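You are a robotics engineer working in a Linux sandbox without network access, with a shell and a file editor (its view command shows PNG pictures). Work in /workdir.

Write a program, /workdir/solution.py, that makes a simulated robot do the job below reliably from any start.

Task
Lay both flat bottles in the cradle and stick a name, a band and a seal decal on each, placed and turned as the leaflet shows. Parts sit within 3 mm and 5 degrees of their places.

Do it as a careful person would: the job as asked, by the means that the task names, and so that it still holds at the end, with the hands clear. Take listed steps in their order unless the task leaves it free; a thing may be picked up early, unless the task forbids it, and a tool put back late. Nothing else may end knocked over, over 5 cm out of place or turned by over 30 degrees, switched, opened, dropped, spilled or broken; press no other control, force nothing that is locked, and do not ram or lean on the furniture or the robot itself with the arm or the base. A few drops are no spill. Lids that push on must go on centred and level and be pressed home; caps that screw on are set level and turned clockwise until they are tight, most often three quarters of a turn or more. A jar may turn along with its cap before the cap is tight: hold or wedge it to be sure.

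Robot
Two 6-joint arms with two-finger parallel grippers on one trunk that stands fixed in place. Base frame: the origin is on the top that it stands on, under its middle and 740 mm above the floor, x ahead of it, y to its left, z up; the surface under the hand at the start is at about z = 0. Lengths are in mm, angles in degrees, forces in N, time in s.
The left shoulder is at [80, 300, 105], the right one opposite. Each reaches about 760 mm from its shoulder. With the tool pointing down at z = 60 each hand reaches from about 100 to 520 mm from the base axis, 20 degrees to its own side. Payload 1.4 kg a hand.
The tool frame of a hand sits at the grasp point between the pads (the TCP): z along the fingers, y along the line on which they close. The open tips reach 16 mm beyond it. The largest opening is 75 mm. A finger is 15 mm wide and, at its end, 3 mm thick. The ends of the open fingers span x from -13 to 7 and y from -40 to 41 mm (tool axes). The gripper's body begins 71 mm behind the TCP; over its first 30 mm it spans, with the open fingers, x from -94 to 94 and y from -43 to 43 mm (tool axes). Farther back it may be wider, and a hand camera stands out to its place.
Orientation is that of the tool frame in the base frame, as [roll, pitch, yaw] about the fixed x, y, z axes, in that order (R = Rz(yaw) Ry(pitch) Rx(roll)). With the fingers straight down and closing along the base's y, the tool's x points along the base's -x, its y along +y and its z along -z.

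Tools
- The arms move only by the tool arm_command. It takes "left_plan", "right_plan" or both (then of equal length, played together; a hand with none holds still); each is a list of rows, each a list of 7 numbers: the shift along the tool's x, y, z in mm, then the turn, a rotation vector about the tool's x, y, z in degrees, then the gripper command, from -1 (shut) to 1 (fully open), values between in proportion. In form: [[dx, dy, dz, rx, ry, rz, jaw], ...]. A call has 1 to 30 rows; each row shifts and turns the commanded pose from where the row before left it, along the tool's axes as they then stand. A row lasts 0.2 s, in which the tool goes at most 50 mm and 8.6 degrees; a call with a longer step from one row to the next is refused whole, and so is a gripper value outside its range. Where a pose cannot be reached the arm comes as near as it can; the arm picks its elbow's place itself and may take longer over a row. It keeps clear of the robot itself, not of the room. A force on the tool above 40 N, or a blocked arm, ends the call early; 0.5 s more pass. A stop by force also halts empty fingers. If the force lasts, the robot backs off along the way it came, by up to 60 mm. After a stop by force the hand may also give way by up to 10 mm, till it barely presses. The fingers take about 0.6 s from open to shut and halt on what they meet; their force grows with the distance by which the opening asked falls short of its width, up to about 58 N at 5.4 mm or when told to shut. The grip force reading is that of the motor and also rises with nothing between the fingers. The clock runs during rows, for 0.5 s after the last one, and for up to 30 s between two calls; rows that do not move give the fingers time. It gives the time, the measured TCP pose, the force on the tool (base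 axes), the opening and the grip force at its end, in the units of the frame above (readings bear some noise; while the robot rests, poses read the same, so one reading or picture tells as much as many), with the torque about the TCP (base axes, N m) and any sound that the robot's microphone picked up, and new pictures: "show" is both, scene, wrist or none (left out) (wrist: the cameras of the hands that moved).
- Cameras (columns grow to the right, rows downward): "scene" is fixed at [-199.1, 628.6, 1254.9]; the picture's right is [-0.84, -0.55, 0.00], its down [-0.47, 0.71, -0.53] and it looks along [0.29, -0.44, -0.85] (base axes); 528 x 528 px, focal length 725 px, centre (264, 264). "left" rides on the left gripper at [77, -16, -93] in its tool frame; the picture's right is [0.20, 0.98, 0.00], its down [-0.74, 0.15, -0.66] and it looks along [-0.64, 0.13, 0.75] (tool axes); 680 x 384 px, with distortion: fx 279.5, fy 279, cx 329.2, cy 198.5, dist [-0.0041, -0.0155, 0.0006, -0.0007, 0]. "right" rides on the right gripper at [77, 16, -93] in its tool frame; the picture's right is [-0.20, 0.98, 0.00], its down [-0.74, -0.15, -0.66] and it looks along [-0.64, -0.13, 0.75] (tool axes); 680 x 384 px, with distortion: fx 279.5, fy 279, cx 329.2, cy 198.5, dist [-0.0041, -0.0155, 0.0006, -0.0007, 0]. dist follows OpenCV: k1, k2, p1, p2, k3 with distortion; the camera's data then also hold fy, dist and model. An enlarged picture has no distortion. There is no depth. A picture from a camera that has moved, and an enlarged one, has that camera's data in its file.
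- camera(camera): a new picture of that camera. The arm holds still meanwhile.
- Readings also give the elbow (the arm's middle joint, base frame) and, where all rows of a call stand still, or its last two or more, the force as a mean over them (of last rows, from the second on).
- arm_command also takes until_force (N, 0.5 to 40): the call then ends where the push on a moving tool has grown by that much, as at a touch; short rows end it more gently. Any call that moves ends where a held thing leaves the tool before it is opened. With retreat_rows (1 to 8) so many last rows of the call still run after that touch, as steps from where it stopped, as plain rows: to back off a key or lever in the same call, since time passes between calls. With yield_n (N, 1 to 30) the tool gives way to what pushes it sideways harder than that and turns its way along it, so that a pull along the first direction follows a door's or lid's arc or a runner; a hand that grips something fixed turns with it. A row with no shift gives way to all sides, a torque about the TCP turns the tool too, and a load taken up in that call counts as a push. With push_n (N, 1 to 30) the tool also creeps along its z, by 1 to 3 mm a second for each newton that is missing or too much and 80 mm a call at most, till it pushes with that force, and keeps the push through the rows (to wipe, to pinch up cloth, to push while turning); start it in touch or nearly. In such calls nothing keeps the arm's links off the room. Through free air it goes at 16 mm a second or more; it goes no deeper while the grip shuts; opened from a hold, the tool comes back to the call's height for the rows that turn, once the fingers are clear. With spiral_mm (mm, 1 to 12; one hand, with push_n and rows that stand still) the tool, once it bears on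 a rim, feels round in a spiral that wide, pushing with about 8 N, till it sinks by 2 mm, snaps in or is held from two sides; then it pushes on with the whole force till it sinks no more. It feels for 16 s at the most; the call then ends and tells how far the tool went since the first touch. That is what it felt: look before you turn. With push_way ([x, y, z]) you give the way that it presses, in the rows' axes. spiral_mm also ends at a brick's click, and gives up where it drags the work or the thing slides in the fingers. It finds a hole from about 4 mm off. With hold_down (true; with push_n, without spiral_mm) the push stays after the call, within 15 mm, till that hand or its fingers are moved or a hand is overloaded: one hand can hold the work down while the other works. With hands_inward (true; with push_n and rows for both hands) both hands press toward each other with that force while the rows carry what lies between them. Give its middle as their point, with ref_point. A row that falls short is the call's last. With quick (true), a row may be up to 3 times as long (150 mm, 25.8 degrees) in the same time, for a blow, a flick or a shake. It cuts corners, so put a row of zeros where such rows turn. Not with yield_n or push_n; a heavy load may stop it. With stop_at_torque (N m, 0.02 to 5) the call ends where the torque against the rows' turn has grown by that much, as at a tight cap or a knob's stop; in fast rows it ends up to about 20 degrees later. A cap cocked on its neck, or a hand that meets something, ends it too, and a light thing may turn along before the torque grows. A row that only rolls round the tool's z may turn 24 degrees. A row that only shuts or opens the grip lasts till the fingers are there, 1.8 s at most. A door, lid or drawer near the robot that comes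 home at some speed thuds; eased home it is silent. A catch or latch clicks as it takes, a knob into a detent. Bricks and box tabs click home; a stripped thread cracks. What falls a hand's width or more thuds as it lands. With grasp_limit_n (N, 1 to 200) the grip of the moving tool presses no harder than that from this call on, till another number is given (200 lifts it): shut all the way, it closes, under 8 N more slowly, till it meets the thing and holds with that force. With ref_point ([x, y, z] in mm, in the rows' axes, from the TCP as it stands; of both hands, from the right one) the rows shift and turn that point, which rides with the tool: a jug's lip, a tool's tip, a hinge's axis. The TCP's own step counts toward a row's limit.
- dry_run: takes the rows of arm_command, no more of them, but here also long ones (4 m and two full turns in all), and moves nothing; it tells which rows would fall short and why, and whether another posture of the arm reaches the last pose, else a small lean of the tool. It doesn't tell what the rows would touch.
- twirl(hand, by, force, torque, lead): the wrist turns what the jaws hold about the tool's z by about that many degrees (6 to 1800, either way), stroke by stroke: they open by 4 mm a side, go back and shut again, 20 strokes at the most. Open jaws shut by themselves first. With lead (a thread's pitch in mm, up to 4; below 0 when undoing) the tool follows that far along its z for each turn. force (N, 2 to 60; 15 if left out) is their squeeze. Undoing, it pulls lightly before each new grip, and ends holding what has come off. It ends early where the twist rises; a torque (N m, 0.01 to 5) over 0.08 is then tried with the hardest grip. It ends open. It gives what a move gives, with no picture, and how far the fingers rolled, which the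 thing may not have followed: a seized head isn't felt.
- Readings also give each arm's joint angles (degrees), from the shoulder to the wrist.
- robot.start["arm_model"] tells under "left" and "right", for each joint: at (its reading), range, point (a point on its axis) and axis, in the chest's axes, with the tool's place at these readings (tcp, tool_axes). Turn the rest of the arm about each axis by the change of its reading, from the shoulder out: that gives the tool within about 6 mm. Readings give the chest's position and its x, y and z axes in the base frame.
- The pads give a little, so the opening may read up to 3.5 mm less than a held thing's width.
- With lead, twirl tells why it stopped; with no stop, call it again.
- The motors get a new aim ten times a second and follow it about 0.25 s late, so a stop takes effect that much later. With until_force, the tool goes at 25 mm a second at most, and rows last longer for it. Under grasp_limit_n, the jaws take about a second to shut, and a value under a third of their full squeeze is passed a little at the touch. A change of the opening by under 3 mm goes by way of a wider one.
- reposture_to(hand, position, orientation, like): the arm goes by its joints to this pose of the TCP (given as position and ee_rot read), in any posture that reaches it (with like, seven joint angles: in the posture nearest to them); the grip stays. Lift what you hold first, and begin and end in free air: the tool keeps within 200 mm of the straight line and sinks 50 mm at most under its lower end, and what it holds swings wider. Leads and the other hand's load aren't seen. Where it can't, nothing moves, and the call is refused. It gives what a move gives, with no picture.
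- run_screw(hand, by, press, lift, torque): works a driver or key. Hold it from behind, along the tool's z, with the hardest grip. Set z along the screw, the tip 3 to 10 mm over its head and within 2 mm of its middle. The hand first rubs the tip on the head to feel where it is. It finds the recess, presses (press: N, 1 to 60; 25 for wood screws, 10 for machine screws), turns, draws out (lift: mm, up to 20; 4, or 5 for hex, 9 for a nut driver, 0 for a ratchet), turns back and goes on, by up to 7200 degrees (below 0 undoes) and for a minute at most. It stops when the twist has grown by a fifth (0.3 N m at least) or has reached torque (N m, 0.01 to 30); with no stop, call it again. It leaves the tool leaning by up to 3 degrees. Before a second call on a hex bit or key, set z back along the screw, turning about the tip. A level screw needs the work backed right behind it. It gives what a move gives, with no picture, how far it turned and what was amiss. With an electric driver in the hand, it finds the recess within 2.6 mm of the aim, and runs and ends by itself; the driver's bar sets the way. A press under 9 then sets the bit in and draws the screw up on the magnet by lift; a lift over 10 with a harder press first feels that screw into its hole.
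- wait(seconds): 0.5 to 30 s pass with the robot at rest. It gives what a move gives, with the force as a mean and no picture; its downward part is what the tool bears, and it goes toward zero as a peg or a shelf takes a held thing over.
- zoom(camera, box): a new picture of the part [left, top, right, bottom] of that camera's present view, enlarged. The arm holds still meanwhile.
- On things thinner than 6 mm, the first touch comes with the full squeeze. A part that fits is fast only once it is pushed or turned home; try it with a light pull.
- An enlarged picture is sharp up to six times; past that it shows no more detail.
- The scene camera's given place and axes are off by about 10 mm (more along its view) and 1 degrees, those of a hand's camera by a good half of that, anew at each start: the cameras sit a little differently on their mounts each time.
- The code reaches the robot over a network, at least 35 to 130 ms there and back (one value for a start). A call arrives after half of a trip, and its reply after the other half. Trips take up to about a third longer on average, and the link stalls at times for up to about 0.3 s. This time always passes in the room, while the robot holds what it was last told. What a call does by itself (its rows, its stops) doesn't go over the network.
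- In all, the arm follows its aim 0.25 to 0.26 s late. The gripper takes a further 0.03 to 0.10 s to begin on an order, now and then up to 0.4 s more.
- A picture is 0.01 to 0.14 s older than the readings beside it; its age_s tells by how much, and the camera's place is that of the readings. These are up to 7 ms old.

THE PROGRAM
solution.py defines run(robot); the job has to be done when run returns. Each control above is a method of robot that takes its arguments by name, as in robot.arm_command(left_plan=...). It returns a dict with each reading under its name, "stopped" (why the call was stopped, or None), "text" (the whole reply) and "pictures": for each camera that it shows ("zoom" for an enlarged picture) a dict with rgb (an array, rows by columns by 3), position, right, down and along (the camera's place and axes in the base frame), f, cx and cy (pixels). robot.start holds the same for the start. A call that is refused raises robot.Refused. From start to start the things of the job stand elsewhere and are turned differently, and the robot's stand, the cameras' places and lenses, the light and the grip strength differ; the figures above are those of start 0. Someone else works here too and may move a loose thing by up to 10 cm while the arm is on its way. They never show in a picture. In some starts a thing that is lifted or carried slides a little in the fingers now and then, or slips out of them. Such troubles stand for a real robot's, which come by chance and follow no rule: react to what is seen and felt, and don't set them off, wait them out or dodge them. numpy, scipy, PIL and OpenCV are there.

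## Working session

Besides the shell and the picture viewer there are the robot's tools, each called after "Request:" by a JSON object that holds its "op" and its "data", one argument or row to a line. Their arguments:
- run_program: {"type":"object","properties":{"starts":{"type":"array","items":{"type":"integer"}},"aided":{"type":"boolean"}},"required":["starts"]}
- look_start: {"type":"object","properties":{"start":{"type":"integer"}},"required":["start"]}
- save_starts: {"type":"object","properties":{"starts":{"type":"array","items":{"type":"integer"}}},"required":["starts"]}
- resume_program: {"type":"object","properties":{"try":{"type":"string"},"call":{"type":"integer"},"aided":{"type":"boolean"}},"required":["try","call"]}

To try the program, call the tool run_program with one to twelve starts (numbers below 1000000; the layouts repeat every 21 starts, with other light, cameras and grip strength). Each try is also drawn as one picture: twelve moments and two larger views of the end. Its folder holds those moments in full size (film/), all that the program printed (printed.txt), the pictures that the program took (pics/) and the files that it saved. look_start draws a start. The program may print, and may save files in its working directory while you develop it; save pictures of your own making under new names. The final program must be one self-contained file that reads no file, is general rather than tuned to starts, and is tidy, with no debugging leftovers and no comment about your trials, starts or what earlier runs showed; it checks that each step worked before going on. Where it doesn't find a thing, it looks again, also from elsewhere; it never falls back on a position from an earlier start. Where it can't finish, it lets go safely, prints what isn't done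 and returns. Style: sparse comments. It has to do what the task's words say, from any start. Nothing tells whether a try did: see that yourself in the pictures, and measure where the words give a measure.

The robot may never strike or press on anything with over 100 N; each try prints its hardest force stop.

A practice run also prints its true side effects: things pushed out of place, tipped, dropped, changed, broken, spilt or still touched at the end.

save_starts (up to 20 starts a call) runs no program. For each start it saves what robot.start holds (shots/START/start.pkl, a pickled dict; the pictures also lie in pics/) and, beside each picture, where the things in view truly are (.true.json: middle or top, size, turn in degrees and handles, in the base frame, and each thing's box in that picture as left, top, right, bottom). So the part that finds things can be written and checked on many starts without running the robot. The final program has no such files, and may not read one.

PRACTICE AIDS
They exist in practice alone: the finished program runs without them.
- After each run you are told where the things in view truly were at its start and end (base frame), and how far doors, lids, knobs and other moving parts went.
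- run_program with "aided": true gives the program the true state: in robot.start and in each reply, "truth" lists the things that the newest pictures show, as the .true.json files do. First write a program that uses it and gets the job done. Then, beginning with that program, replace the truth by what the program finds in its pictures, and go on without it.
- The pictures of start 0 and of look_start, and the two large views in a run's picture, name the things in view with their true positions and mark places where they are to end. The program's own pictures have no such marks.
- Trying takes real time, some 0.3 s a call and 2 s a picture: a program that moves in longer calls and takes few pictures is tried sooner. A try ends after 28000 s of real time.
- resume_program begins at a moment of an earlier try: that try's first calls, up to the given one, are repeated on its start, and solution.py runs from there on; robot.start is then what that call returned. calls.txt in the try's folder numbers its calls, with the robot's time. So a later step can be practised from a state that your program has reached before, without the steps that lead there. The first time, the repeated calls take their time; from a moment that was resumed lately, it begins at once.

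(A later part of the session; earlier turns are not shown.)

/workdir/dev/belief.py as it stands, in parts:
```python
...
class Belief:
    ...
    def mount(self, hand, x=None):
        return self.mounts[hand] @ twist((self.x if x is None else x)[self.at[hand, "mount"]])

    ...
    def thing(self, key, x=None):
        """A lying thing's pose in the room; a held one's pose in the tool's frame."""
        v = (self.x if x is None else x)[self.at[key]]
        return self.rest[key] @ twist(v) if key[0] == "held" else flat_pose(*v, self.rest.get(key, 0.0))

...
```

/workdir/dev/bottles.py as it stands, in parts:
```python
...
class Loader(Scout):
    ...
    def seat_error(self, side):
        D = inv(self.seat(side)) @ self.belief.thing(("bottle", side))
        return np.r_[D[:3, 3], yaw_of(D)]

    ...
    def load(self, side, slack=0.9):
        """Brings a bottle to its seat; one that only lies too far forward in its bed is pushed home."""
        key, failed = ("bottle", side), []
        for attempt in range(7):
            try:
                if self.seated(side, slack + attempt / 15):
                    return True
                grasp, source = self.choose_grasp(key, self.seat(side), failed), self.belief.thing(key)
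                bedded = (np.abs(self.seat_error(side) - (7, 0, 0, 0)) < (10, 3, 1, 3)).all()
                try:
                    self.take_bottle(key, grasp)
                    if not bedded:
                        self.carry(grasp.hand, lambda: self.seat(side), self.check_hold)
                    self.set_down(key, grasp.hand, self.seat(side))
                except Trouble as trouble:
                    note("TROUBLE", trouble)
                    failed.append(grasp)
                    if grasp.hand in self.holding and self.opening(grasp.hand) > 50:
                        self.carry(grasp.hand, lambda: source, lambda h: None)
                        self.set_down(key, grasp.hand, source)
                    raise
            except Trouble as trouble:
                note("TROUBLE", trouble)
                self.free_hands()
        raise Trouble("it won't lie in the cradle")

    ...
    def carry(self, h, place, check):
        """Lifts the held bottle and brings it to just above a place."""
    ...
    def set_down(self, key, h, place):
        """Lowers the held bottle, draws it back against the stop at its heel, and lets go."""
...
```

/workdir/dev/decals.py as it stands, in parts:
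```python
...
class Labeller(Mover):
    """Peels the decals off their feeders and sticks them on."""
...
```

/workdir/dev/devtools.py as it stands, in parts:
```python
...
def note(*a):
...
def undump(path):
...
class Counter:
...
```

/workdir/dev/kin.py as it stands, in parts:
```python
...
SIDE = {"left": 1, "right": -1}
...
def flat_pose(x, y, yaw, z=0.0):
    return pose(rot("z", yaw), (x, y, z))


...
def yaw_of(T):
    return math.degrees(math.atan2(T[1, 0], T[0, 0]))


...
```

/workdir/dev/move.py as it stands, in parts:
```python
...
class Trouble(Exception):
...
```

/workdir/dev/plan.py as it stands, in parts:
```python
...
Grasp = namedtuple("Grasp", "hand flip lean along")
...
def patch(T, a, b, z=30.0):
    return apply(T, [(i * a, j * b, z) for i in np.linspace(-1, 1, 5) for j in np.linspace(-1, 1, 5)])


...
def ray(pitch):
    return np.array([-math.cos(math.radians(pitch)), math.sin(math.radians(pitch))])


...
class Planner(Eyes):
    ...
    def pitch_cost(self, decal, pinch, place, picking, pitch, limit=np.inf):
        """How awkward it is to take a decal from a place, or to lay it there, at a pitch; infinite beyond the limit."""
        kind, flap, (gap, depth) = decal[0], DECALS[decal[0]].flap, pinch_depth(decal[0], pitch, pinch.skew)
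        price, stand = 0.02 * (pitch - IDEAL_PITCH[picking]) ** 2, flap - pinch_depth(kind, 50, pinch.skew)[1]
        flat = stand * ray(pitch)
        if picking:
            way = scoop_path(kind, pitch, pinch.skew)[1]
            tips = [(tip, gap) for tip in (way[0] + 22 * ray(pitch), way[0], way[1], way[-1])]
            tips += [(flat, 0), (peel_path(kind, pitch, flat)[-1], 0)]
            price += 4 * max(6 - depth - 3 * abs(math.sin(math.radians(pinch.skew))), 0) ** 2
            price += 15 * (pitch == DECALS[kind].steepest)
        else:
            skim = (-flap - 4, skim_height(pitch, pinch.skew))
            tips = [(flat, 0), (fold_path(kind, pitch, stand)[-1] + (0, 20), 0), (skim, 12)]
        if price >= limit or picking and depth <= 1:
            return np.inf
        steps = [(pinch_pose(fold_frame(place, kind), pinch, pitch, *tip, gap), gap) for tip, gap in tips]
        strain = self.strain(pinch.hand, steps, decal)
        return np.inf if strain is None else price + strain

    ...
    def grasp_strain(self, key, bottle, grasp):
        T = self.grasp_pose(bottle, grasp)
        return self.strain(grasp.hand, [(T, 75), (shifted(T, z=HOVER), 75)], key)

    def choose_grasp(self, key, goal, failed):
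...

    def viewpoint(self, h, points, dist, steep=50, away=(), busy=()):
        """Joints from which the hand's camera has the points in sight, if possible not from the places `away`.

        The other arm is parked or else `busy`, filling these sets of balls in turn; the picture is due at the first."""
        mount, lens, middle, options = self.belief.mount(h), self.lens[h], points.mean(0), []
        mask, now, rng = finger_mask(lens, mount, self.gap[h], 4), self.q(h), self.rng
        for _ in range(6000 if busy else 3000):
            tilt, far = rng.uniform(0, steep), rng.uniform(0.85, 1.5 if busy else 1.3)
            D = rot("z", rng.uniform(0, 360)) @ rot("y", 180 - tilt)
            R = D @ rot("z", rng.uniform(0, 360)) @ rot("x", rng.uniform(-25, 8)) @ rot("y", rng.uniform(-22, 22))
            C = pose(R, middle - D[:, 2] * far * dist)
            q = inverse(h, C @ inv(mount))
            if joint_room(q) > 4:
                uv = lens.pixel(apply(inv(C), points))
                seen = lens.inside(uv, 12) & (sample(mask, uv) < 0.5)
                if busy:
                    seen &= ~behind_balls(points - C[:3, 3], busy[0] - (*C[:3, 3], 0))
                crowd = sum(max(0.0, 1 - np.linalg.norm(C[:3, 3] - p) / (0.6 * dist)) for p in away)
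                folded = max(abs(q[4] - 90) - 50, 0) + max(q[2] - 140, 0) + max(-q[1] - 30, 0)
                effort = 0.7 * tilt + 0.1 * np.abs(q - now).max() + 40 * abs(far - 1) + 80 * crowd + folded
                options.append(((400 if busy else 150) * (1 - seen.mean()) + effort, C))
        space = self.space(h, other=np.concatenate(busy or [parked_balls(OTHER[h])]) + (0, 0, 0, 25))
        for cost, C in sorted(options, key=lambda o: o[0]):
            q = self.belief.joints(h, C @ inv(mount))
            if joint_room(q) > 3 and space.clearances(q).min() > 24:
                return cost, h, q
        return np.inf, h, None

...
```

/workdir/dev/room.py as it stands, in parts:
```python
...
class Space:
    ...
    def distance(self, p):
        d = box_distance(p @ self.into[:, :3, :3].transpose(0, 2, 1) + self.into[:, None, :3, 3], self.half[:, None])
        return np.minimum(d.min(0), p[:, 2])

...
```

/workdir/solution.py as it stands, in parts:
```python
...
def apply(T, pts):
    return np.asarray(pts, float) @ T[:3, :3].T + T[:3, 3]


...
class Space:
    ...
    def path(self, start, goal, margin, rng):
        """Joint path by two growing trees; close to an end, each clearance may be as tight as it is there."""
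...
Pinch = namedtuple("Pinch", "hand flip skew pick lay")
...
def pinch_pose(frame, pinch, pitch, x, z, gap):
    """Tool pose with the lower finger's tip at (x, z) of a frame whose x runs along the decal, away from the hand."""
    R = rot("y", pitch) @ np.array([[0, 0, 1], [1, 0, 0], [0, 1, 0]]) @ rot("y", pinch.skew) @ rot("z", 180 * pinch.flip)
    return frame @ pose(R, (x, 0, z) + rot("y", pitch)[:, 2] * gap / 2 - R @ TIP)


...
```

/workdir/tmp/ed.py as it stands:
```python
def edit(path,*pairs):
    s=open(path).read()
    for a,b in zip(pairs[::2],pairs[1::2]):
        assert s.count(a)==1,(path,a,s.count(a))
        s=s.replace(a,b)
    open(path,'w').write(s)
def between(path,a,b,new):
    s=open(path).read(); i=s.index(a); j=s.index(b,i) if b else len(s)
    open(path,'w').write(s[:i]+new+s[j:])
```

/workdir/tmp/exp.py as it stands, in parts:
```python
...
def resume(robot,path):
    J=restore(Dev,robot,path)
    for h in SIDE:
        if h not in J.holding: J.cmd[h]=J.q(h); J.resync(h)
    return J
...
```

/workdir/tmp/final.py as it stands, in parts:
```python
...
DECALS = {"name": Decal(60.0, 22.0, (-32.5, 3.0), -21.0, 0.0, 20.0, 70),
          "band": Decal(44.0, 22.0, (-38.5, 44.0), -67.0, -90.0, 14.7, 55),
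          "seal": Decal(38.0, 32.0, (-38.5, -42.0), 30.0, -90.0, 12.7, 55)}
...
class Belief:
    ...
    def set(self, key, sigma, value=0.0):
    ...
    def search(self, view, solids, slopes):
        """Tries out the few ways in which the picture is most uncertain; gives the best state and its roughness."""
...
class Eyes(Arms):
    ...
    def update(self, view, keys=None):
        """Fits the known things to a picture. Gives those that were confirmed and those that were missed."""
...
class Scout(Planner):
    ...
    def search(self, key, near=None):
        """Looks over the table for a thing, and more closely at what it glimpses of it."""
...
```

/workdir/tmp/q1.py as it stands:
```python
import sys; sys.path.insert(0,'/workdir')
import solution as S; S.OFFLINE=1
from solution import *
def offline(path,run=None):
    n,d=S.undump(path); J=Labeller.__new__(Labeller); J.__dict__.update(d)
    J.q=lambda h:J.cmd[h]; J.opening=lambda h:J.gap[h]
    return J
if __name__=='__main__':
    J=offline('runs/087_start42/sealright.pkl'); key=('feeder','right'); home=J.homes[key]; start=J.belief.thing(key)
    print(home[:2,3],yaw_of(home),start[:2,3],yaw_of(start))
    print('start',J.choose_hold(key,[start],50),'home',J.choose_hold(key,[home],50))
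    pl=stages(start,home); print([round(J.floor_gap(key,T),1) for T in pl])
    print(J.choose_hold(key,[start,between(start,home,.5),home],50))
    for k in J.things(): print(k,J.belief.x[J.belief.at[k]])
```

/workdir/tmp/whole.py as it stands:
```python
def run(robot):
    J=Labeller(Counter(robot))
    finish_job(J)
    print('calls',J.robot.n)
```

```bash
cd /workdir; cat > tmp/q32.py <<'E'
import sys,glob,re; sys.path.insert(0,'/workdir')
from solution import *
M={'left':(77,-16,-93),'right':(77,16,-93)}
rows=[]
for f in sorted(glob.glob('runs/1[34][0-9]_start*/log.txt')):
    if int(f.split('/')[1][:3])<133: continue
    L=open(f).read().split('\n'); cur=None
    for l in L:
        m=re.match(r"(\d+) \('(\w+)', '(\w+)'\) [\d.]+ Pinch\(hand='(\w+)', flip=(\d), skew=(-?\d+), pick=(\d+), lay=(\d+)",l)
        if m:
            p=Pinch(m[4],int(m[5]),int(m[6]),int(m[7]),int(m[8]))
            z=apply(pinch_pose(np.eye(4),p,p.pick,0,0,13),M[p.hand])[2]
            cur=[z,m[2],p,f.split('/')[1],m[1],'ok']; rows.append(cur)
        elif cur and 'TROUBLE (' in l and cur[-1]=='ok' and int(l.split()[0])-int(cur[4])<45: cur[-1]=l.split(')')[-1]
        elif 'lookout' in l or 'CHECKPOINT' in l: cur=None
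rows.sort(key=lambda r:r[0])
for a,b in ((0,30),(30,45),(45,60),(60,75),(75,200)):
    r=[x for x in rows if a<=x[0]<b]; print(a,b,len(r),sum(x[-1]!='ok' for x in r))
for r in rows:
    if r[-1]!='ok' or r[0]<35: print(round(r[0]),r[1],tuple(r[2]),*r[3:])
E
python tmp/q32.py; sed -n 86,175p dev/feeders.py
```

```text
0 30 3 1
30 45 8 0
45 60 14 1
60 75 131 1
75 200 153 11
11 seal ('right', 1, 45, 50, 50) 134_start49 510 ok
11 seal ('right', 1, 45, 50, 50) 140_start154 699 ok
11 seal ('right', 1, 45, 50, 50) 144_start175 585  the decal was shoved along
32 band ('right', 1, 30, 45, 45) 133_start36 347 ok
32 band ('right', 1, 30, 45, 45) 135_start120 387 ok
32 band ('right', 1, 30, 45, 45) 140_start162 357 ok
55 band ('right', 1, 0, 35, 90) 139_start141 338  the right arm was stopped on its way
70 band ('left', 0, 0, 45, 50) 135_start120 486  the decal stayed on the feeder
77 name ('right', 1, 0, 50, 65) 140_start154 232  the right arm was stopped
77 name ('right', 1, 0, 50, 65) 140_start154 246  the right arm was stopped
77 name ('right', 1, 0, 50, 65) 140_start154 259  the right arm was stopped
77 name ('right', 1, 0, 50, 65) 140_start154 275  the right arm was stopped
77 name ('left', 0, 0, 50, 65) 144_start155 147  the decal stayed on the feeder
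84 name ('left', 0, 0, 55, 65) 144_start153 180  the decal stayed on the feeder
84 name ('right', 1, 0, 55, 65) 140_start154 203  the decal stayed on the feeder
87 seal ('left', 1, 0, 40, 50) 135_start108 638  the decal stayed on the feeder
103 seal ('left', 1, -30, 40, 50) 139_start133 659  the left arm was stopped on its way
105 band ('left', 1, -15, 45, 55) 135_start120 517  the decal stayed on the feeder
110 seal ('right', 0, 30, 45, 55) 144_start175 616  the decal doesn't come off
            if np.linalg.norm(miss[:3]) < 4 and abs(miss[5]) < 3:
                break
            lag = np.clip(self.cmd[h] - q + np.clip(self.belief.joints(h, T) - q, -5, 5), -MOST_LAG, MOST_LAG)
            if not self.follow(h, [self.cmd[h], np.clip(q + lag, LIMITS[:, 0] + 1, LIMITS[:, 1] - 1)], 6):
                raise Trouble("the feeder doesn't slide")

    def close_in(self, h, key, gap, poses):
        """Goes through tool poses given in a feeder's frame, with a look before each."""
        self.park(OTHER[h])
        self.grip(h, gap)
        self.travel_to(h, self.belief.thing(key) @ poses[0])
        if not self.expect(h, key):
            raise Trouble("the feeder can't be made out")
        self.reach(h, self.belief.thing(key) @ poses[0], 4, 1.5, 3)
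        for k in range(1, len(poses)):
            feeder = self.belief.thing(key)
            try:
                self.expect(h, key)
                if self.reach(h, self.belief.thing(key) @ poses[k], 4, 1.5, 3) > 5:
                    raise Trouble("the hand doesn't get to the feeder")
            except Trouble:
                self.glide(h, [feeder @ T for T in poses[k - 1::-1]], 5)
                raise
        self.homes.setdefault(key, self.belief.thing(key))

    def relax(self, h, key, grip):
        """Takes the load off the hand, and takes the feeder to have come along with it."""
        self.ease(h)
        T = self.tool(h) @ inv(grip)
        self.belief.set(key, (5, 5, 5), (*T[:2, 3], yaw_of(T)))
        note("  conveyed", self.belief.x[self.belief.at[key]], truth(self, "feeder"))

    def drag(self, key, hold, goal):
        """The arm bends under the load, so the hand is led on a little beyond each place."""
        h, poses = hold.hand, [hold_pose(np.eye(4), hold, *off) for off in ((10, 40), (10, 0), (0, 0))]
        self.close_in(h, key, 75, poses)
        start, grip = self.belief.thing(key), poses[2]
        try:
            self.grip(h, 0, grasp_limit_n=200)
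            if not 60 < self.opening(h) < 71:
                raise Trouble("the feeder wasn't grasped")
            grip = inv(start) @ self.tool(h)
            way = [T @ grip for T in stages(start, goal)]
            run = (way[-1] - way[0])[:3, 3]
            for T in way[1:]:
                self.lead(h, shifted(T, *run * 4 / max(np.linalg.norm(run), 10) + (0, 0, 3)), 5 if T is way[-1] else 2)
        finally:
            self.relax(h, key, grip)
            self.grip(h, 75)
            self.glide(h, [self.tool(h) @ inv(poses[2]) @ T for T in poses[1::-1]], 5)

    def nudge(self, key, push, mm, poses):
        """Pushes square on the wall, ever harder until the feeder slides."""
        h, spot, newtons, gone = push.hand, WALL_SPOTS[push.spot], 2.5, 0.0
        self.close_in(h, key, 0, poses[:2])
        places, flex = pushed(self.belief.thing(key), spot, mm), 2 + 7 * self.feeble.count((key, push))
        tips = np.array([apply(T @ poses[2], TIP)[:2] for T in places])
        run = tips[-1] - tips[0]
        try:
            for _ in range(22):
                tip = apply(self.tool(h), TIP)[:2]
                k = int(np.argmin(np.linalg.norm(tips - tip, axis=1)))
                before, gone = gone, (tip - tips[0]) @ run / np.linalg.norm(run)
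                note("   push", round(gone), k, (tip - tips[k]).round(), newtons, self.reply[h + "_ft_force"], tip_error(self.tool(h), places[k] @ poses[2])[2:].round(1))
                if gone > np.linalg.norm(run) + flex - 3 or np.linalg.norm(tip - tips[k]) > 18 + flex:
                    break
                newtons = min(newtons + 1.5 * (gone - before < 3), 21)
                force = newtons * (places[k] @ spot)[:3, 0]
                q = self.belief.joints(h, shifted(places[k] @ poses[2], *tip - tips[k]))
                if not self.follow(h, [self.cmd[h], bearing(h, q, force)], 6):
                    raise Trouble("the feeder doesn't slide")
        finally:
            self.relax(h, key, poses[2])
            self.glide(h, [self.tool(h) @ inv(poses[2]) @ T for T in poses[1::-1]], 5)

    def slide(self, step, key, how, *arguments):
        """Drags or pushes a feeder, finds it anew, and notes the ways that don't move it."""
        before, tried = self.belief.thing(key), []
        try:
            step(key, how, *arguments)
            tried.append((key, how))
        except Trouble as trouble:
            note("TROUBLE", trouble)
            self.free_hands()
        view = self.look_at(self.extent(key), 240, steep=40)
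        self.belief.forget(key)
        self.scan(view, [key])
        self.locate(key)
        note("slid", how, np.array(apart(before, self.belief.thing(key))), self.belief.x[self.belief.at[key]], truth(self, "feeder"))
        if sum(apart(before, self.belief.thing(key))) < 7:
```

```bash
cd /workdir; grep -n "def distance" -A14 dev/room.py; grep -n "def seat" -A5 dev/*.py; grep -n "def between" -A8 dev/*.py; grep -n "choose_grasp\|grasp_strain" dev/*.py; ls tmp/exp*.py; cat go.sh mk.sh; grep -n "def resume\|def undump" -A12 dev/devtools.py; grep CHECKPOINT runs/144_start155/log.txt; grep -n "def locate" -A28 dev/scout.py
```

```text
60:    def distance(self, p):
61-        d = box_distance(p @ self.into[:, :3, :3].transpose(0, 2, 1) + self.into[:, None, :3, 3], self.half[:, None])
62-        return np.minimum(d.min(0), p[:, 2])
63-
64-    def room_gaps(self, q):
65-        b = arm_balls(self.hand, q + self.bias, self.tool)[2:]
66-        return self.distance(apply(self.base, b[:, :3])) - b[:, 3]
67-
68-    def robot_gaps(self, q):
69-        b = arm_balls(self.hand, q, self.tool)
70-        gaps = ball_gaps(b[2:], self.fixed)
71-        foot = box_distance(np.abs(b[13:, :3]) - (60, 300, 0), FOOT) - b[13:, 3] + 6
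72-        gaps[11:] = np.min([gaps[11:], ball_gaps(b[13:], b[:7]), foot], 0)
73-        gaps[N_LINK - 2:] = np.minimum(gaps[N_LINK - 2:], ball_gaps(b[N_LINK:], b[7:11]))
74-        return gaps
dev/bottles.py:11:    def seat_error(self, side):
dev/bottles.py-12-        D = inv(self.seat(side)) @ self.belief.thing(("bottle", side))
dev/bottles.py-13-        return np.r_[D[:3, 3], yaw_of(D)]
dev/bottles.py-14-
dev/bottles.py:15:    def seated(self, side, slack=1.0):
dev/bottles.py-16-        key = ("bottle", side)
dev/bottles.py-17-        view = self.locate(key)
dev/bottles.py-18-        if not self.belief.rest[key]:
dev/bottles.py-19-            self.detect(view, key)  # only from near do the shoulders tell the neck from the heel
dev/bottles.py-20-        note("seat error", side, self.seat_error(side))
--
dev/eyes.py:27:    def seat(self, side):
dev/eyes.py-28-        return self.belief.thing(CRADLE) @ pose(None, (SEAT_X, SIDE[side] * BED_Y, SEAT_Z))
dev/eyes.py-29-
dev/eyes.py-30-    def body(self, h):
dev/eyes.py-31-        return arm_balls(h, self.q(h), hand_balls(h, self.opening(h)))
dev/eyes.py-32-
dev/kin.py:72:def between(A, B, share):
dev/kin.py-73-    """A place part of the way from one place on the table to another."""
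dev/kin.py-74-    return flat_pose(*(A + (B - A) * share)[:2, 3], yaw_of(A) + share * wrap(yaw_of(B) - yaw_of(A)))
dev/kin.py-75-
dev/kin.py-76-
dev/kin.py-77-def apart(A, B):
dev/kin.py-78-    return float(np.linalg.norm((A - B)[:2, 3])), abs(wrap(yaw_of(A) - yaw_of(B)))
dev/kin.py-79-
dev/kin.py-80-
dev/bottles.py:30:                grasp, source = self.choose_grasp(key, self.seat(side), failed), self.belief.thing(key)
dev/plan.py:250:    def grasp_strain(self, key, bottle, grasp):
dev/plan.py:254:    def choose_grasp(self, key, goal, failed):
dev/plan.py:261:                strain = self.grasp_strain(key, place, grasp)
tmp/exp.py
tmp/exp0.py
tmp/exp_pinch.py
cd /workdir; sed 's/^def run(/def run0(/' tmp/exp0.py | cat tmp/common.py - > tmp/exp.py
cat >> tmp/exp.py <<'F'
def run(robot):
    import traceback
    try: run0(robot)
    except Exception as e:
        print('EXC',repr(e)[:200],[(f.name,f.lineno) for f in traceback.extract_tb(e.__traceback__)][-4:])
F
sh mk.sh; python -c "import solution"
cd /workdir; for f in kin room cam edge things prints belief move eyes plan scout bottles feeders decals $EXTRA devtools; do cat dev/$f.py; done > solution.py; cat tmp/exp.py >> solution.py; python -m pyflakes solution.py 2>/dev/null | head
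52:def undump(path):
53-    import pickle
54-
55-    class U(pickle.Unpickler):
56-        def persistent_load(self, n):
57-            return globals()[n]
58-    out = U(open(path, "rb")).load()
59-    if isinstance(out[1], dict) and ("left", "backlash") not in out[1]["belief"].at:
60-        for h in SIDE:
61-            out[1]["belief"].set((h, "backlash"), (0.01, 0.22, 0.01, 0.12, 0.12, 0.01))
62-    return out
63-
64-
112 CHECKPOINT bottles 112 t 195.9
142 CHECKPOINT feeders 142 t 244.6
258 CHECKPOINT nameleft 258 t 451.9
351 CHECKPOINT bandleft 351 t 622.5
432 CHECKPOINT sealleft 432 t 761.2
114:    def locate(self, key, hands=SIDE, away=()):
115-        """Takes a close look at a thing, and looks for it anew if it isn't where it was."""
116-        for look in range(4):
117-            if key not in self.belief.known:
118-                self.search(key)
119-            view = self.look_at(self.extent(key), 200, hands, 40, away)
120-            if self.confirm(view, key):
121-                return view
122-            away = [*away, view.told[:3, 3]]
123-            if key not in self.belief.known:
124-                self.search(key, self.belief.thing(key)[:2, 3])
125-            elif look and key != CRADLE:
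126-                self.detect(view, key)
127-        raise Trouble("the %s can't be made out" % " ".join(key[::-1]))
128-
129-    def confirm(self, view, key):
130-        found, missed = self.update(view)
131-        if key in missed and key != CRADLE:
132-            self.belief.forget(key)
133-            self.detect(view, key)
134-        return key in found
135-
136-    def expect(self, h, key):
137-        """A look on the way to a thing. A thing that has moved ends the step; a poor view of it doesn't."""
138-        view, before = self.shoot(h), self.belief.thing(key)
139-        if key in self.update(view)[1]:
140-            self.detect(view, key)
141-            if np.any(np.array(apart(before, self.belief.thing(key))) > 5):
142-                raise Trouble("the %s has moved" % key[0])
```

```bash
cd /workdir; cp -r dev dev_bak12; python - <<'E'
import sys; sys.path.insert(0,'tmp')
from ed import *
between('dev/plan.py','    def choose_grasp(self','    def viewpoint(','''    def choose_grasp(self, key, places, failed=()):
        options = []
        for h, flip, lean, along in itertools.product(SIDE, (0, 1), range(-36, 37, 9), (-10, -30, 8, -45, 16)):
            grasp = Grasp(h, flip, lean, along)
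            cost = 0.25 * abs(lean) + 0.5 * abs(along + 10) + 4 * flip + 3 * (h != key[1])
            cost += sum(max(0, 12 - abs(g.lean - lean) / 3 - abs(g.along - along) / 3) for g in failed if g[:2] == grasp[:2])
            for place in places:
                strain = self.grasp_strain(key, place, grasp)
                if strain is None:
                    break
                cost += strain
            else:
                options.append((cost, grasp))
        return min(options)[1] if options else None

    def choose_move(self, key, failed):
        """A grasp that takes a bottle to its seat; or else to a free spot on the table, which is given as well."""
        here, seat, space = self.belief.thing(key), self.seat(key[1]), self.space(key[1], without=key)
        grasp = self.choose_grasp(key, (here, seat), failed)
        if grasp:
            return grasp, None
        for far, turned, way in itertools.product((45, 90), (1, 0.5, 0), range(0, 360, 45)):
            spot = flat_pose(*here[:2, 3] + far * ray(way), yaw_of(between(here, seat, turned)))
            if spot[0, 3] > 190 and space.distance(patch(spot, 88, 36, 17)).min() > 16:
                grasp = self.choose_grasp(key, (here, spot), failed)
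                if grasp and self.choose_grasp(key, (spot, seat)):
                    return grasp, spot
        raise Trouble("no grasp fits")

''')
edit('dev/bottles.py','''                grasp, source = self.choose_grasp(key, self.seat(side), failed), self.belief.thing(key)
''','''                (grasp, spot), source = self.choose_move(key, failed), self.belief.thing(key)
                note("grasp", grasp, spot)
                goal = (lambda: self.seat(side)) if spot is None else (lambda: spot)
''','''                    if not bedded:
                        self.carry(grasp.hand, lambda: self.seat(side), self.check_hold)
                    self.set_down(key, grasp.hand, self.seat(side))
''','''                    if not bedded or spot is not None:
                        self.carry(grasp.hand, goal, self.check_hold)
                    self.set_down(key, grasp.hand, goal())
''')
edit('dev/plan.py','''            price += 15 * (pitch == DECALS[kind].steepest)
''','''            price += 15 * (pitch == DECALS[kind].steepest)
            eye = pinch_pose(np.eye(4), pinch, pitch, 0, 0, gap) @ self.belief.mount(pinch.hand)
            price += 0.6 * max(28 - eye[2, 3], 0)  # a grazing view tells little
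''')
E
sed -n '/def choose_grasp/,/def viewpoint/p' dev/plan.py | tail -8; grep -n "def mount" -A6 dev/belief.py
cat > tmp/exp0.py <<'E'
def run(robot):
    n,d=undump('/workdir/runs/144_start155/bottles.pkl')
    J=Labeller.__new__(Labeller); J.__dict__.update(d); J.robot=Counter(robot); J.robot.n=n; J.reply=robot.start
    print(J.load('right'), J.seat_error('right'))
E
cat tmp/common.py | head -30; sh go.sh; python - <<'E'
import sys,time; sys.path.insert(0,'/workdir/tmp')
from q1 import *
J=offline('runs/144_start155/bottles.pkl'); t=time.time()
g,s=J.choose_move(('bottle','right'),[]); print(g,s[:2,3],yaw_of(s),time.time()-t)
E
```

```text
            spot = flat_pose(*here[:2, 3] + far * ray(way), yaw_of(between(here, seat, turned)))
            if spot[0, 3] > 190 and space.distance(patch(spot, 88, 36, 17)).min() > 16:
                grasp = self.choose_grasp(key, (here, spot), failed)
                if grasp and self.choose_grasp(key, (spot, seat)):
                    return grasp, spot
        raise Trouble("no grasp fits")

    def viewpoint(self, h, points, dist, steep=50, away=(), busy=()):
105:    def mount(self, hand, x=None):
106-        return self.mounts[hand] @ twist((self.x if x is None else x)[self.at[hand, "mount"]])
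107-
108-    def camera(self, view, x=None):
109-        return self.tool(view.stance, x) @ self.mount(view.stance.hand, x)
110-
111-    def thing(self, key, x=None):
class Dev(Labeller):
    def spy(self,tag,decal,h):
        v=self.shoot(h,apply(self.tool(h),[TIP+(i,j,k) for i in (-30,30) for j in (-25,25) for k in (-15,30)]))
        t=[x for x in truth(self,decal[0])]; p=self.tool(h)[:3,3]; t=min(t,key=lambda x:np.linalg.norm(np.array(x[1])-p)) if t else None
        keep('spy_'+tag,v.rgb); note('spy',tag,t and (np.array(t[1]).astype(int).tolist(),t[2],t[3]),'gap',self.opening(h),'tip',apply(self.tool(h),TIP).round(1),'F',self.reply[h+'_ft_force'])
def resume(robot,path):
    J=restore(Dev,robot,path)
    for h in SIDE:
        if h not in J.holding: J.cmd[h]=J.q(h); J.resync(h)
    return J
def release(J,decal,P,press,gap=6):
    h,kind=P.hand,decal[0]; F=fold_frame(J.on_bottle(decal),kind)
    if press: J.bear(h,press); J.spy('pressed',decal,h)
    J.grip(h,gap); J.spy('open',decal,h); del J.holding[h]
    T=J.tool(h); z=apply(inv(F)@T,TIP)[2]
    T=shifted(T,*(F[:3,:3]@(-DECALS[kind].flap-4,0,max(0,6-z))))
    J.glide(h,[T],2); J.spy('off',decal,h)
    J.glide(h,[shifted(T,z=25)],5); J.update(J.shoot(h)); J.spy('end',decal,h); J.measure(h,decal,J.on_bottle(decal))
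def attach(robot,path):
    J=restore(Dev,robot,path)
    for h in SIDE: J.cmd[h]=J.q(h); J.gap[h]=J.opening(h) if J.opening(h)>1 else 0
    J.adrift=set(); return J
def tr(J,decal,h):
    r=J.robot.zoom(camera=h,box=[250,150,420,246]); t=truth(J,decal[0]); p=J.tool(h)[:3,3]
    t=min(t,key=lambda x:np.linalg.norm(np.array(x[1])-p)) if t else None
    return t and (np.array(t[1]).astype(int).tolist(),t[2],t[3])
def creep(J,decal,h,d,n,tag=''):
    F=fold_frame(J.on_bottle(decal),decal[0])
    for k in range(n):
        T=shifted(forward(h,J.cmd[h]),*(F[:3,:3]@np.array(d,float))); q=inverse(h,T); J.send(h,[(q+J.cmd[h])/2,q,q,q])
Grasp(hand='right', flip=0, lean=-36, along=-30) [ 347.16 -333.33] 0.0772182673804167 0.3810732364654541
```

```bash
cd /workdir; cat > tmp/exp0.py <<'E'
def run(robot):
    J=resume(robot,'/workdir/runs/144_start155/bottles.pkl')
    print(J.load('right'), J.seat_error('right'))
E
sh go.sh
```

```text
(no output)
```

Request:
{"op": "resume_program", "data": {
  "try": "144_start155",
  "call": 112
}}

```text
start 155: the program ran to its end; ended at 303 s after 93 calls; force stops 0; side effects: none; picture: runs/145_start155/film.png
truly, at the start (base frame, mm): flat red bottle middle [241.0, 347.0, 17.0], turned -65.0 degrees; band decal middle [231.0, 229.0, 75.0], turned 11.0 degrees; name decal middle [244.0, 190.0, 75.0], turned -79.0 degrees; blue seal decal middle [246.0, 145.0, 75.0], turned 11.0 degrees; flat red bottle middle [356.0, -270.0, 17.0], turned -64.0 degrees; band decal middle [117.0, -165.0, 75.0], turned 1.0 degrees; name decal middle [123.0, -206.0, 75.0], turned -89.0 degrees; green seal decal middle [118.0, -251.0, 75.0], turned 1.0 degrees; decal feeder middle [277.0, 193.0, 38.0], turned -79.0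 degrees; name decal carton middle [560.0, -290.0, 35.0], turned -87.0 degrees; seal decal carton middle [550.0, -465.0, 35.0], turned -95.0 degrees; decal feeder middle [156.0, -208.0, 38.0], turned -89.0 degrees; decal squeegee middle [315.0, 40.0, 30.0], turned -90.0 degrees; leaflet middle [448.0, 37.0, 133.0], turned -89.0 degrees
truly, at the end (base frame, mm): flat red bottle middle [167.0, 108.0, 43.0], turned -90.0 degrees; band decal middle [231.0, 229.0, 75.0], turned 11.0 degrees; name decal middle [244.0, 190.0, 75.0], turned -79.0 degrees; blue seal decal middle [246.0, 145.0, 75.0], turned 11.0 degrees; flat red bottle middle [168.0, -28.0, 43.0], turned -90.0 degrees; band decal middle [117.0, -165.0, 75.0], turned 1.0 degrees; name decal middle [123.0, -206.0, 75.0], turned -89.0 degrees; green seal decal middle [118.0, -251.0, 75.0], turned 1.0 degrees; decal squeegee middle [315.0, 40.0, 30.0], turned -90.0 degrees; decal feeder middle [156.0, -208.0, 38.0], turned -89.0 degrees; leaflet middle [448.0, 37.0, 133.0], turned -89.0 degrees; decal feeder middle [277.0, 193.0, 38.0], turned -79.0 degrees
True [ 0.78  0.06  0.   -0.39]
```

```bash
cd /workdir; cp tmp/whole.py tmp/exp0.py; cat tmp/strip.py; python tmp/strip.py; wc tmp/final.py; python -m pyflakes tmp/final.py; python -c "import ast;ast.parse(open('tmp/final.py').read())"; grep -n "note(\|keep(\|snapshot\|checkpoint\|truth\|open(\|OFFLINE\|pickle\|imwrite\|print(" tmp/final.py; grep -n "#" tmp/final.py | grep -v "# -----"; head -30 tmp/final.py; tail -15 tmp/final.py; awk 'length>130' tmp/final.py | wc -l
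```

```text
import ast,re,subprocess,sys
names='kin room cam edge things prints belief move eyes plan scout bottles feeders decals'.split()
src=''.join(open('/workdir/dev/%s.py'%n).read() for n in names)
tree=ast.parse(src); lines=src.split('\n'); drop=set()
for node in ast.walk(tree):
    for field in ('body','orelse','finalbody'):
        body=getattr(node,field,None)
        if isinstance(body,list):
            gone=[s for s in body if isinstance(s,ast.Expr) and isinstance(s.value,ast.Call) and getattr(s.value.func,'id','') in ('note','keep','snapshot','checkpoint')]
            assert not body or len(gone)<len(body),node.lineno
            for s in gone: drop|=set(range(s.lineno-1,s.end_lineno))
src='\n'.join(l for i,l in enumerate(lines) if i not in drop)
tree=ast.parse(src); lines=src.split('\n')
for node in ast.walk(tree):
    if isinstance(node,ast.ExceptHandler) and node.name and not any(isinstance(n,ast.Name) and n.id==node.name for n in ast.walk(node)):
        lines[node.lineno-1]=lines[node.lineno-1].replace(' as '+node.name,'')
src='\n'.join(lines).replace('def finish_job(job):\n','def run(robot):\n    job = Labeller(robot)\n').rstrip()+'\n'
open('/workdir/tmp/final.py','w').write(src)
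print(len(lines),'lines; longest',max(map(len,lines)))
2480 lines; longest 126
  2480  15715 121199 tmp/final.py
2446:        print("Trouble with %s: %s" % (what, trouble))
2480:    print("Not done: %s." % "; ".join(undone) if undone else "Both bottles lie in the cradle with their three decals.")
123:LINK_BALLS = [  # frame index, centre, radius
136:FOOT = np.array([33.0, 97.0, 55.0])  # half sizes of the box that the robot keeps clear round an arm's foot
138:N_TIP = 10  # the last balls are the ends of the two fingers
416:# cuts across the bottle's body: place along it, half width, half height, radius of the corners
428:HEEL_STOP = box(np.eye(4), (-92, -24, -2), (-87.3, 24, 17))  # behind a seated bottle, whose red it mirrors
523:FINE = 3.0  # cells to the mm
825:STIFFNESS = np.array([80.0, 80.0, 80.0, 10.0, 10.0, 10.0])  # N m per radian
1190:IDEAL_PITCH = (48, 41)  # of the fingers, for laying a decal and for picking it
1372:            price += 0.6 * max(28 - eye[2, 3], 0)  # a grazing view tells little
1664:            self.detect(view, key)  # only from near do the shoulders tell the neck from the heel
1781:# spots on a feeder's plain walls, their x pointing into it
"""Lays two flat bottles in their cradle and sticks a name, a band and a seal decal on each.

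The arms are soft and their readings are off, so a Kalman filter learns their errors, and the places of the things,
from outlines in the hand cameras' pictures. A decal is scooped up by the flap that overhangs its feeder, laid down
and lifted again until a picture shows it in its place, held there by the other hand while the first lets go, and
pressed on. Lengths are in mm, angles in degrees.
"""
import copy
import itertools
import math
import re
from collections import namedtuple

import cv2
import numpy as np
from scipy.spatial.transform import Rotation

SIDE = {"left": 1, "right": -1}
OTHER = {"left": "right", "right": "left"}
LIMITS = np.array([[-148, 148], [-88, 118], [2, 175], [-88, 88], [2, 178], [-118, 118]], float)
WRIST_TO_TCP = np.array([44.0, 0.0, 166.3])


# ---------------------------------------------------------------- poses and kinematics

def rot(axis, deg):
    c, s = math.cos(math.radians(deg)), math.sin(math.radians(deg))
    if axis == "x":
        return np.array([[1, 0, 0], [0, c, -s], [0, s, c]])
    if axis == "y":
            error = attempt(job, "the %s %s" % (side, kind), job.inspect, (kind, side))
            if not error or error[0] > 3 or error[1] > 5:
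                undone.append("the %s %s isn't in its place" % (side, kind))
    return undone


def run(robot):
    job = Labeller(robot)
    try:
        undone = work(job)
    except (Trouble, job.robot.Refused) as trouble:
        undone = ["no bottle is laid or labelled, since %s" % trouble]
    for h in SIDE:
        attempt(job, "the %s arm" % h, job.travel, h, REST, False)
    print("Not done: %s." % "; ".join(undone) if undone else "Both bottles lie in the cradle with their three decals.")
0
python3.13: No module named pyflakes
```

```bash
cd /workdir; cat > tmp/lint.py <<'E'
import ast,builtins,symtable,re
src=open('/workdir/tmp/final.py').read(); t=ast.parse(src)
top=symtable.symtable(src,'f','exec'); G={s.get_name() for s in top.get_symbols() if s.is_assigned() or s.is_imported() or s.is_namespace()}
def free_in(tb):
    out=set()
    for c in tb.get_children(): out|={s.get_name() for s in c.get_symbols() if s.is_referenced()}|free_in(c)
    return out
def walk(tb):
    for s in tb.get_symbols():
        n=s.get_name()
        if s.is_global() and n not in G and not hasattr(builtins,n): print('undefined',n,tb.get_name())
        if tb.get_type()=='function' and s.is_local() and not s.is_referenced() and n not in free_in(tb) and n not in ('_','self') and not n.startswith('.'): print('unused',n,'in',tb.get_name(),tb.get_lineno())
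    for c in tb.get_children(): walk(c)
walk(top)
names=[n.name for n in ast.walk(t) if isinstance(n,(ast.FunctionDef,ast.ClassDef))]+list(G)
for n in set(names):
    if len(re.findall(r'\b%s\b'%n,src))<2: print('never used',n)
for a in set(re.findall(r'self\.(\w+)',src)):
    if len(re.findall(r'\.%s\b'%a,src))<2 and not re.search(r'def %s\b'%a,src): print('attr',a)
E
python tmp/lint.py
```

```text
unused hand in hand_balls 143
unused gap in hand_balls 143
unused q in need 211
unused x0 in block 325
unused x1 in block 325
unused y0 in block 325
unused y1 in block 325
unused turns in bottle_shape 421
unused hand in finger_solids 436
unused gap in finger_solids 436
unused count in best_match 500
unused x in bias 688
unused slopes in search 767
unused s in search 767
unused q in ease 1018
unused side in stock 1052
unused z in find_leaflet 1177
unused a in patch 1195
unused b in patch 1195
unused z in patch 1195
unused gap in finger_points 1203
unused decal in all_pinches 1213
unused depth in scoop_path 1236
unused raised in scoop_path 1236
unused pitch in peel_path 1262
unused tip in peel_path 1262
unused rest in peel_path 1262
unused place in pitch_cost 1360
unused tool in lookout 1494
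unused points in look_at 1547
unused dist in look_at 1547
unused steep in look_at 1547
unused h in lambda 1685
unused key in floor_gap 1821
unused sizes in floor_gap 1821
unused feeder in close_in 1861
unused key in choose_touch 1944
unused spot in choose_touch 1944
unused R in choose_touch 1944
unused reach in choose_push 1955
unused T in longer 1973
unused out in peel 2118
unused T in choose_pin 2282
unused holder in choose_pin 2282
```

```bash
cd /workdir; cp tmp/final.py solution.py; cp tmp/final.py tmp/final_v1.py; cp -r dev dev_bak13; python -c "import solution"
```

```text
(no output)
```

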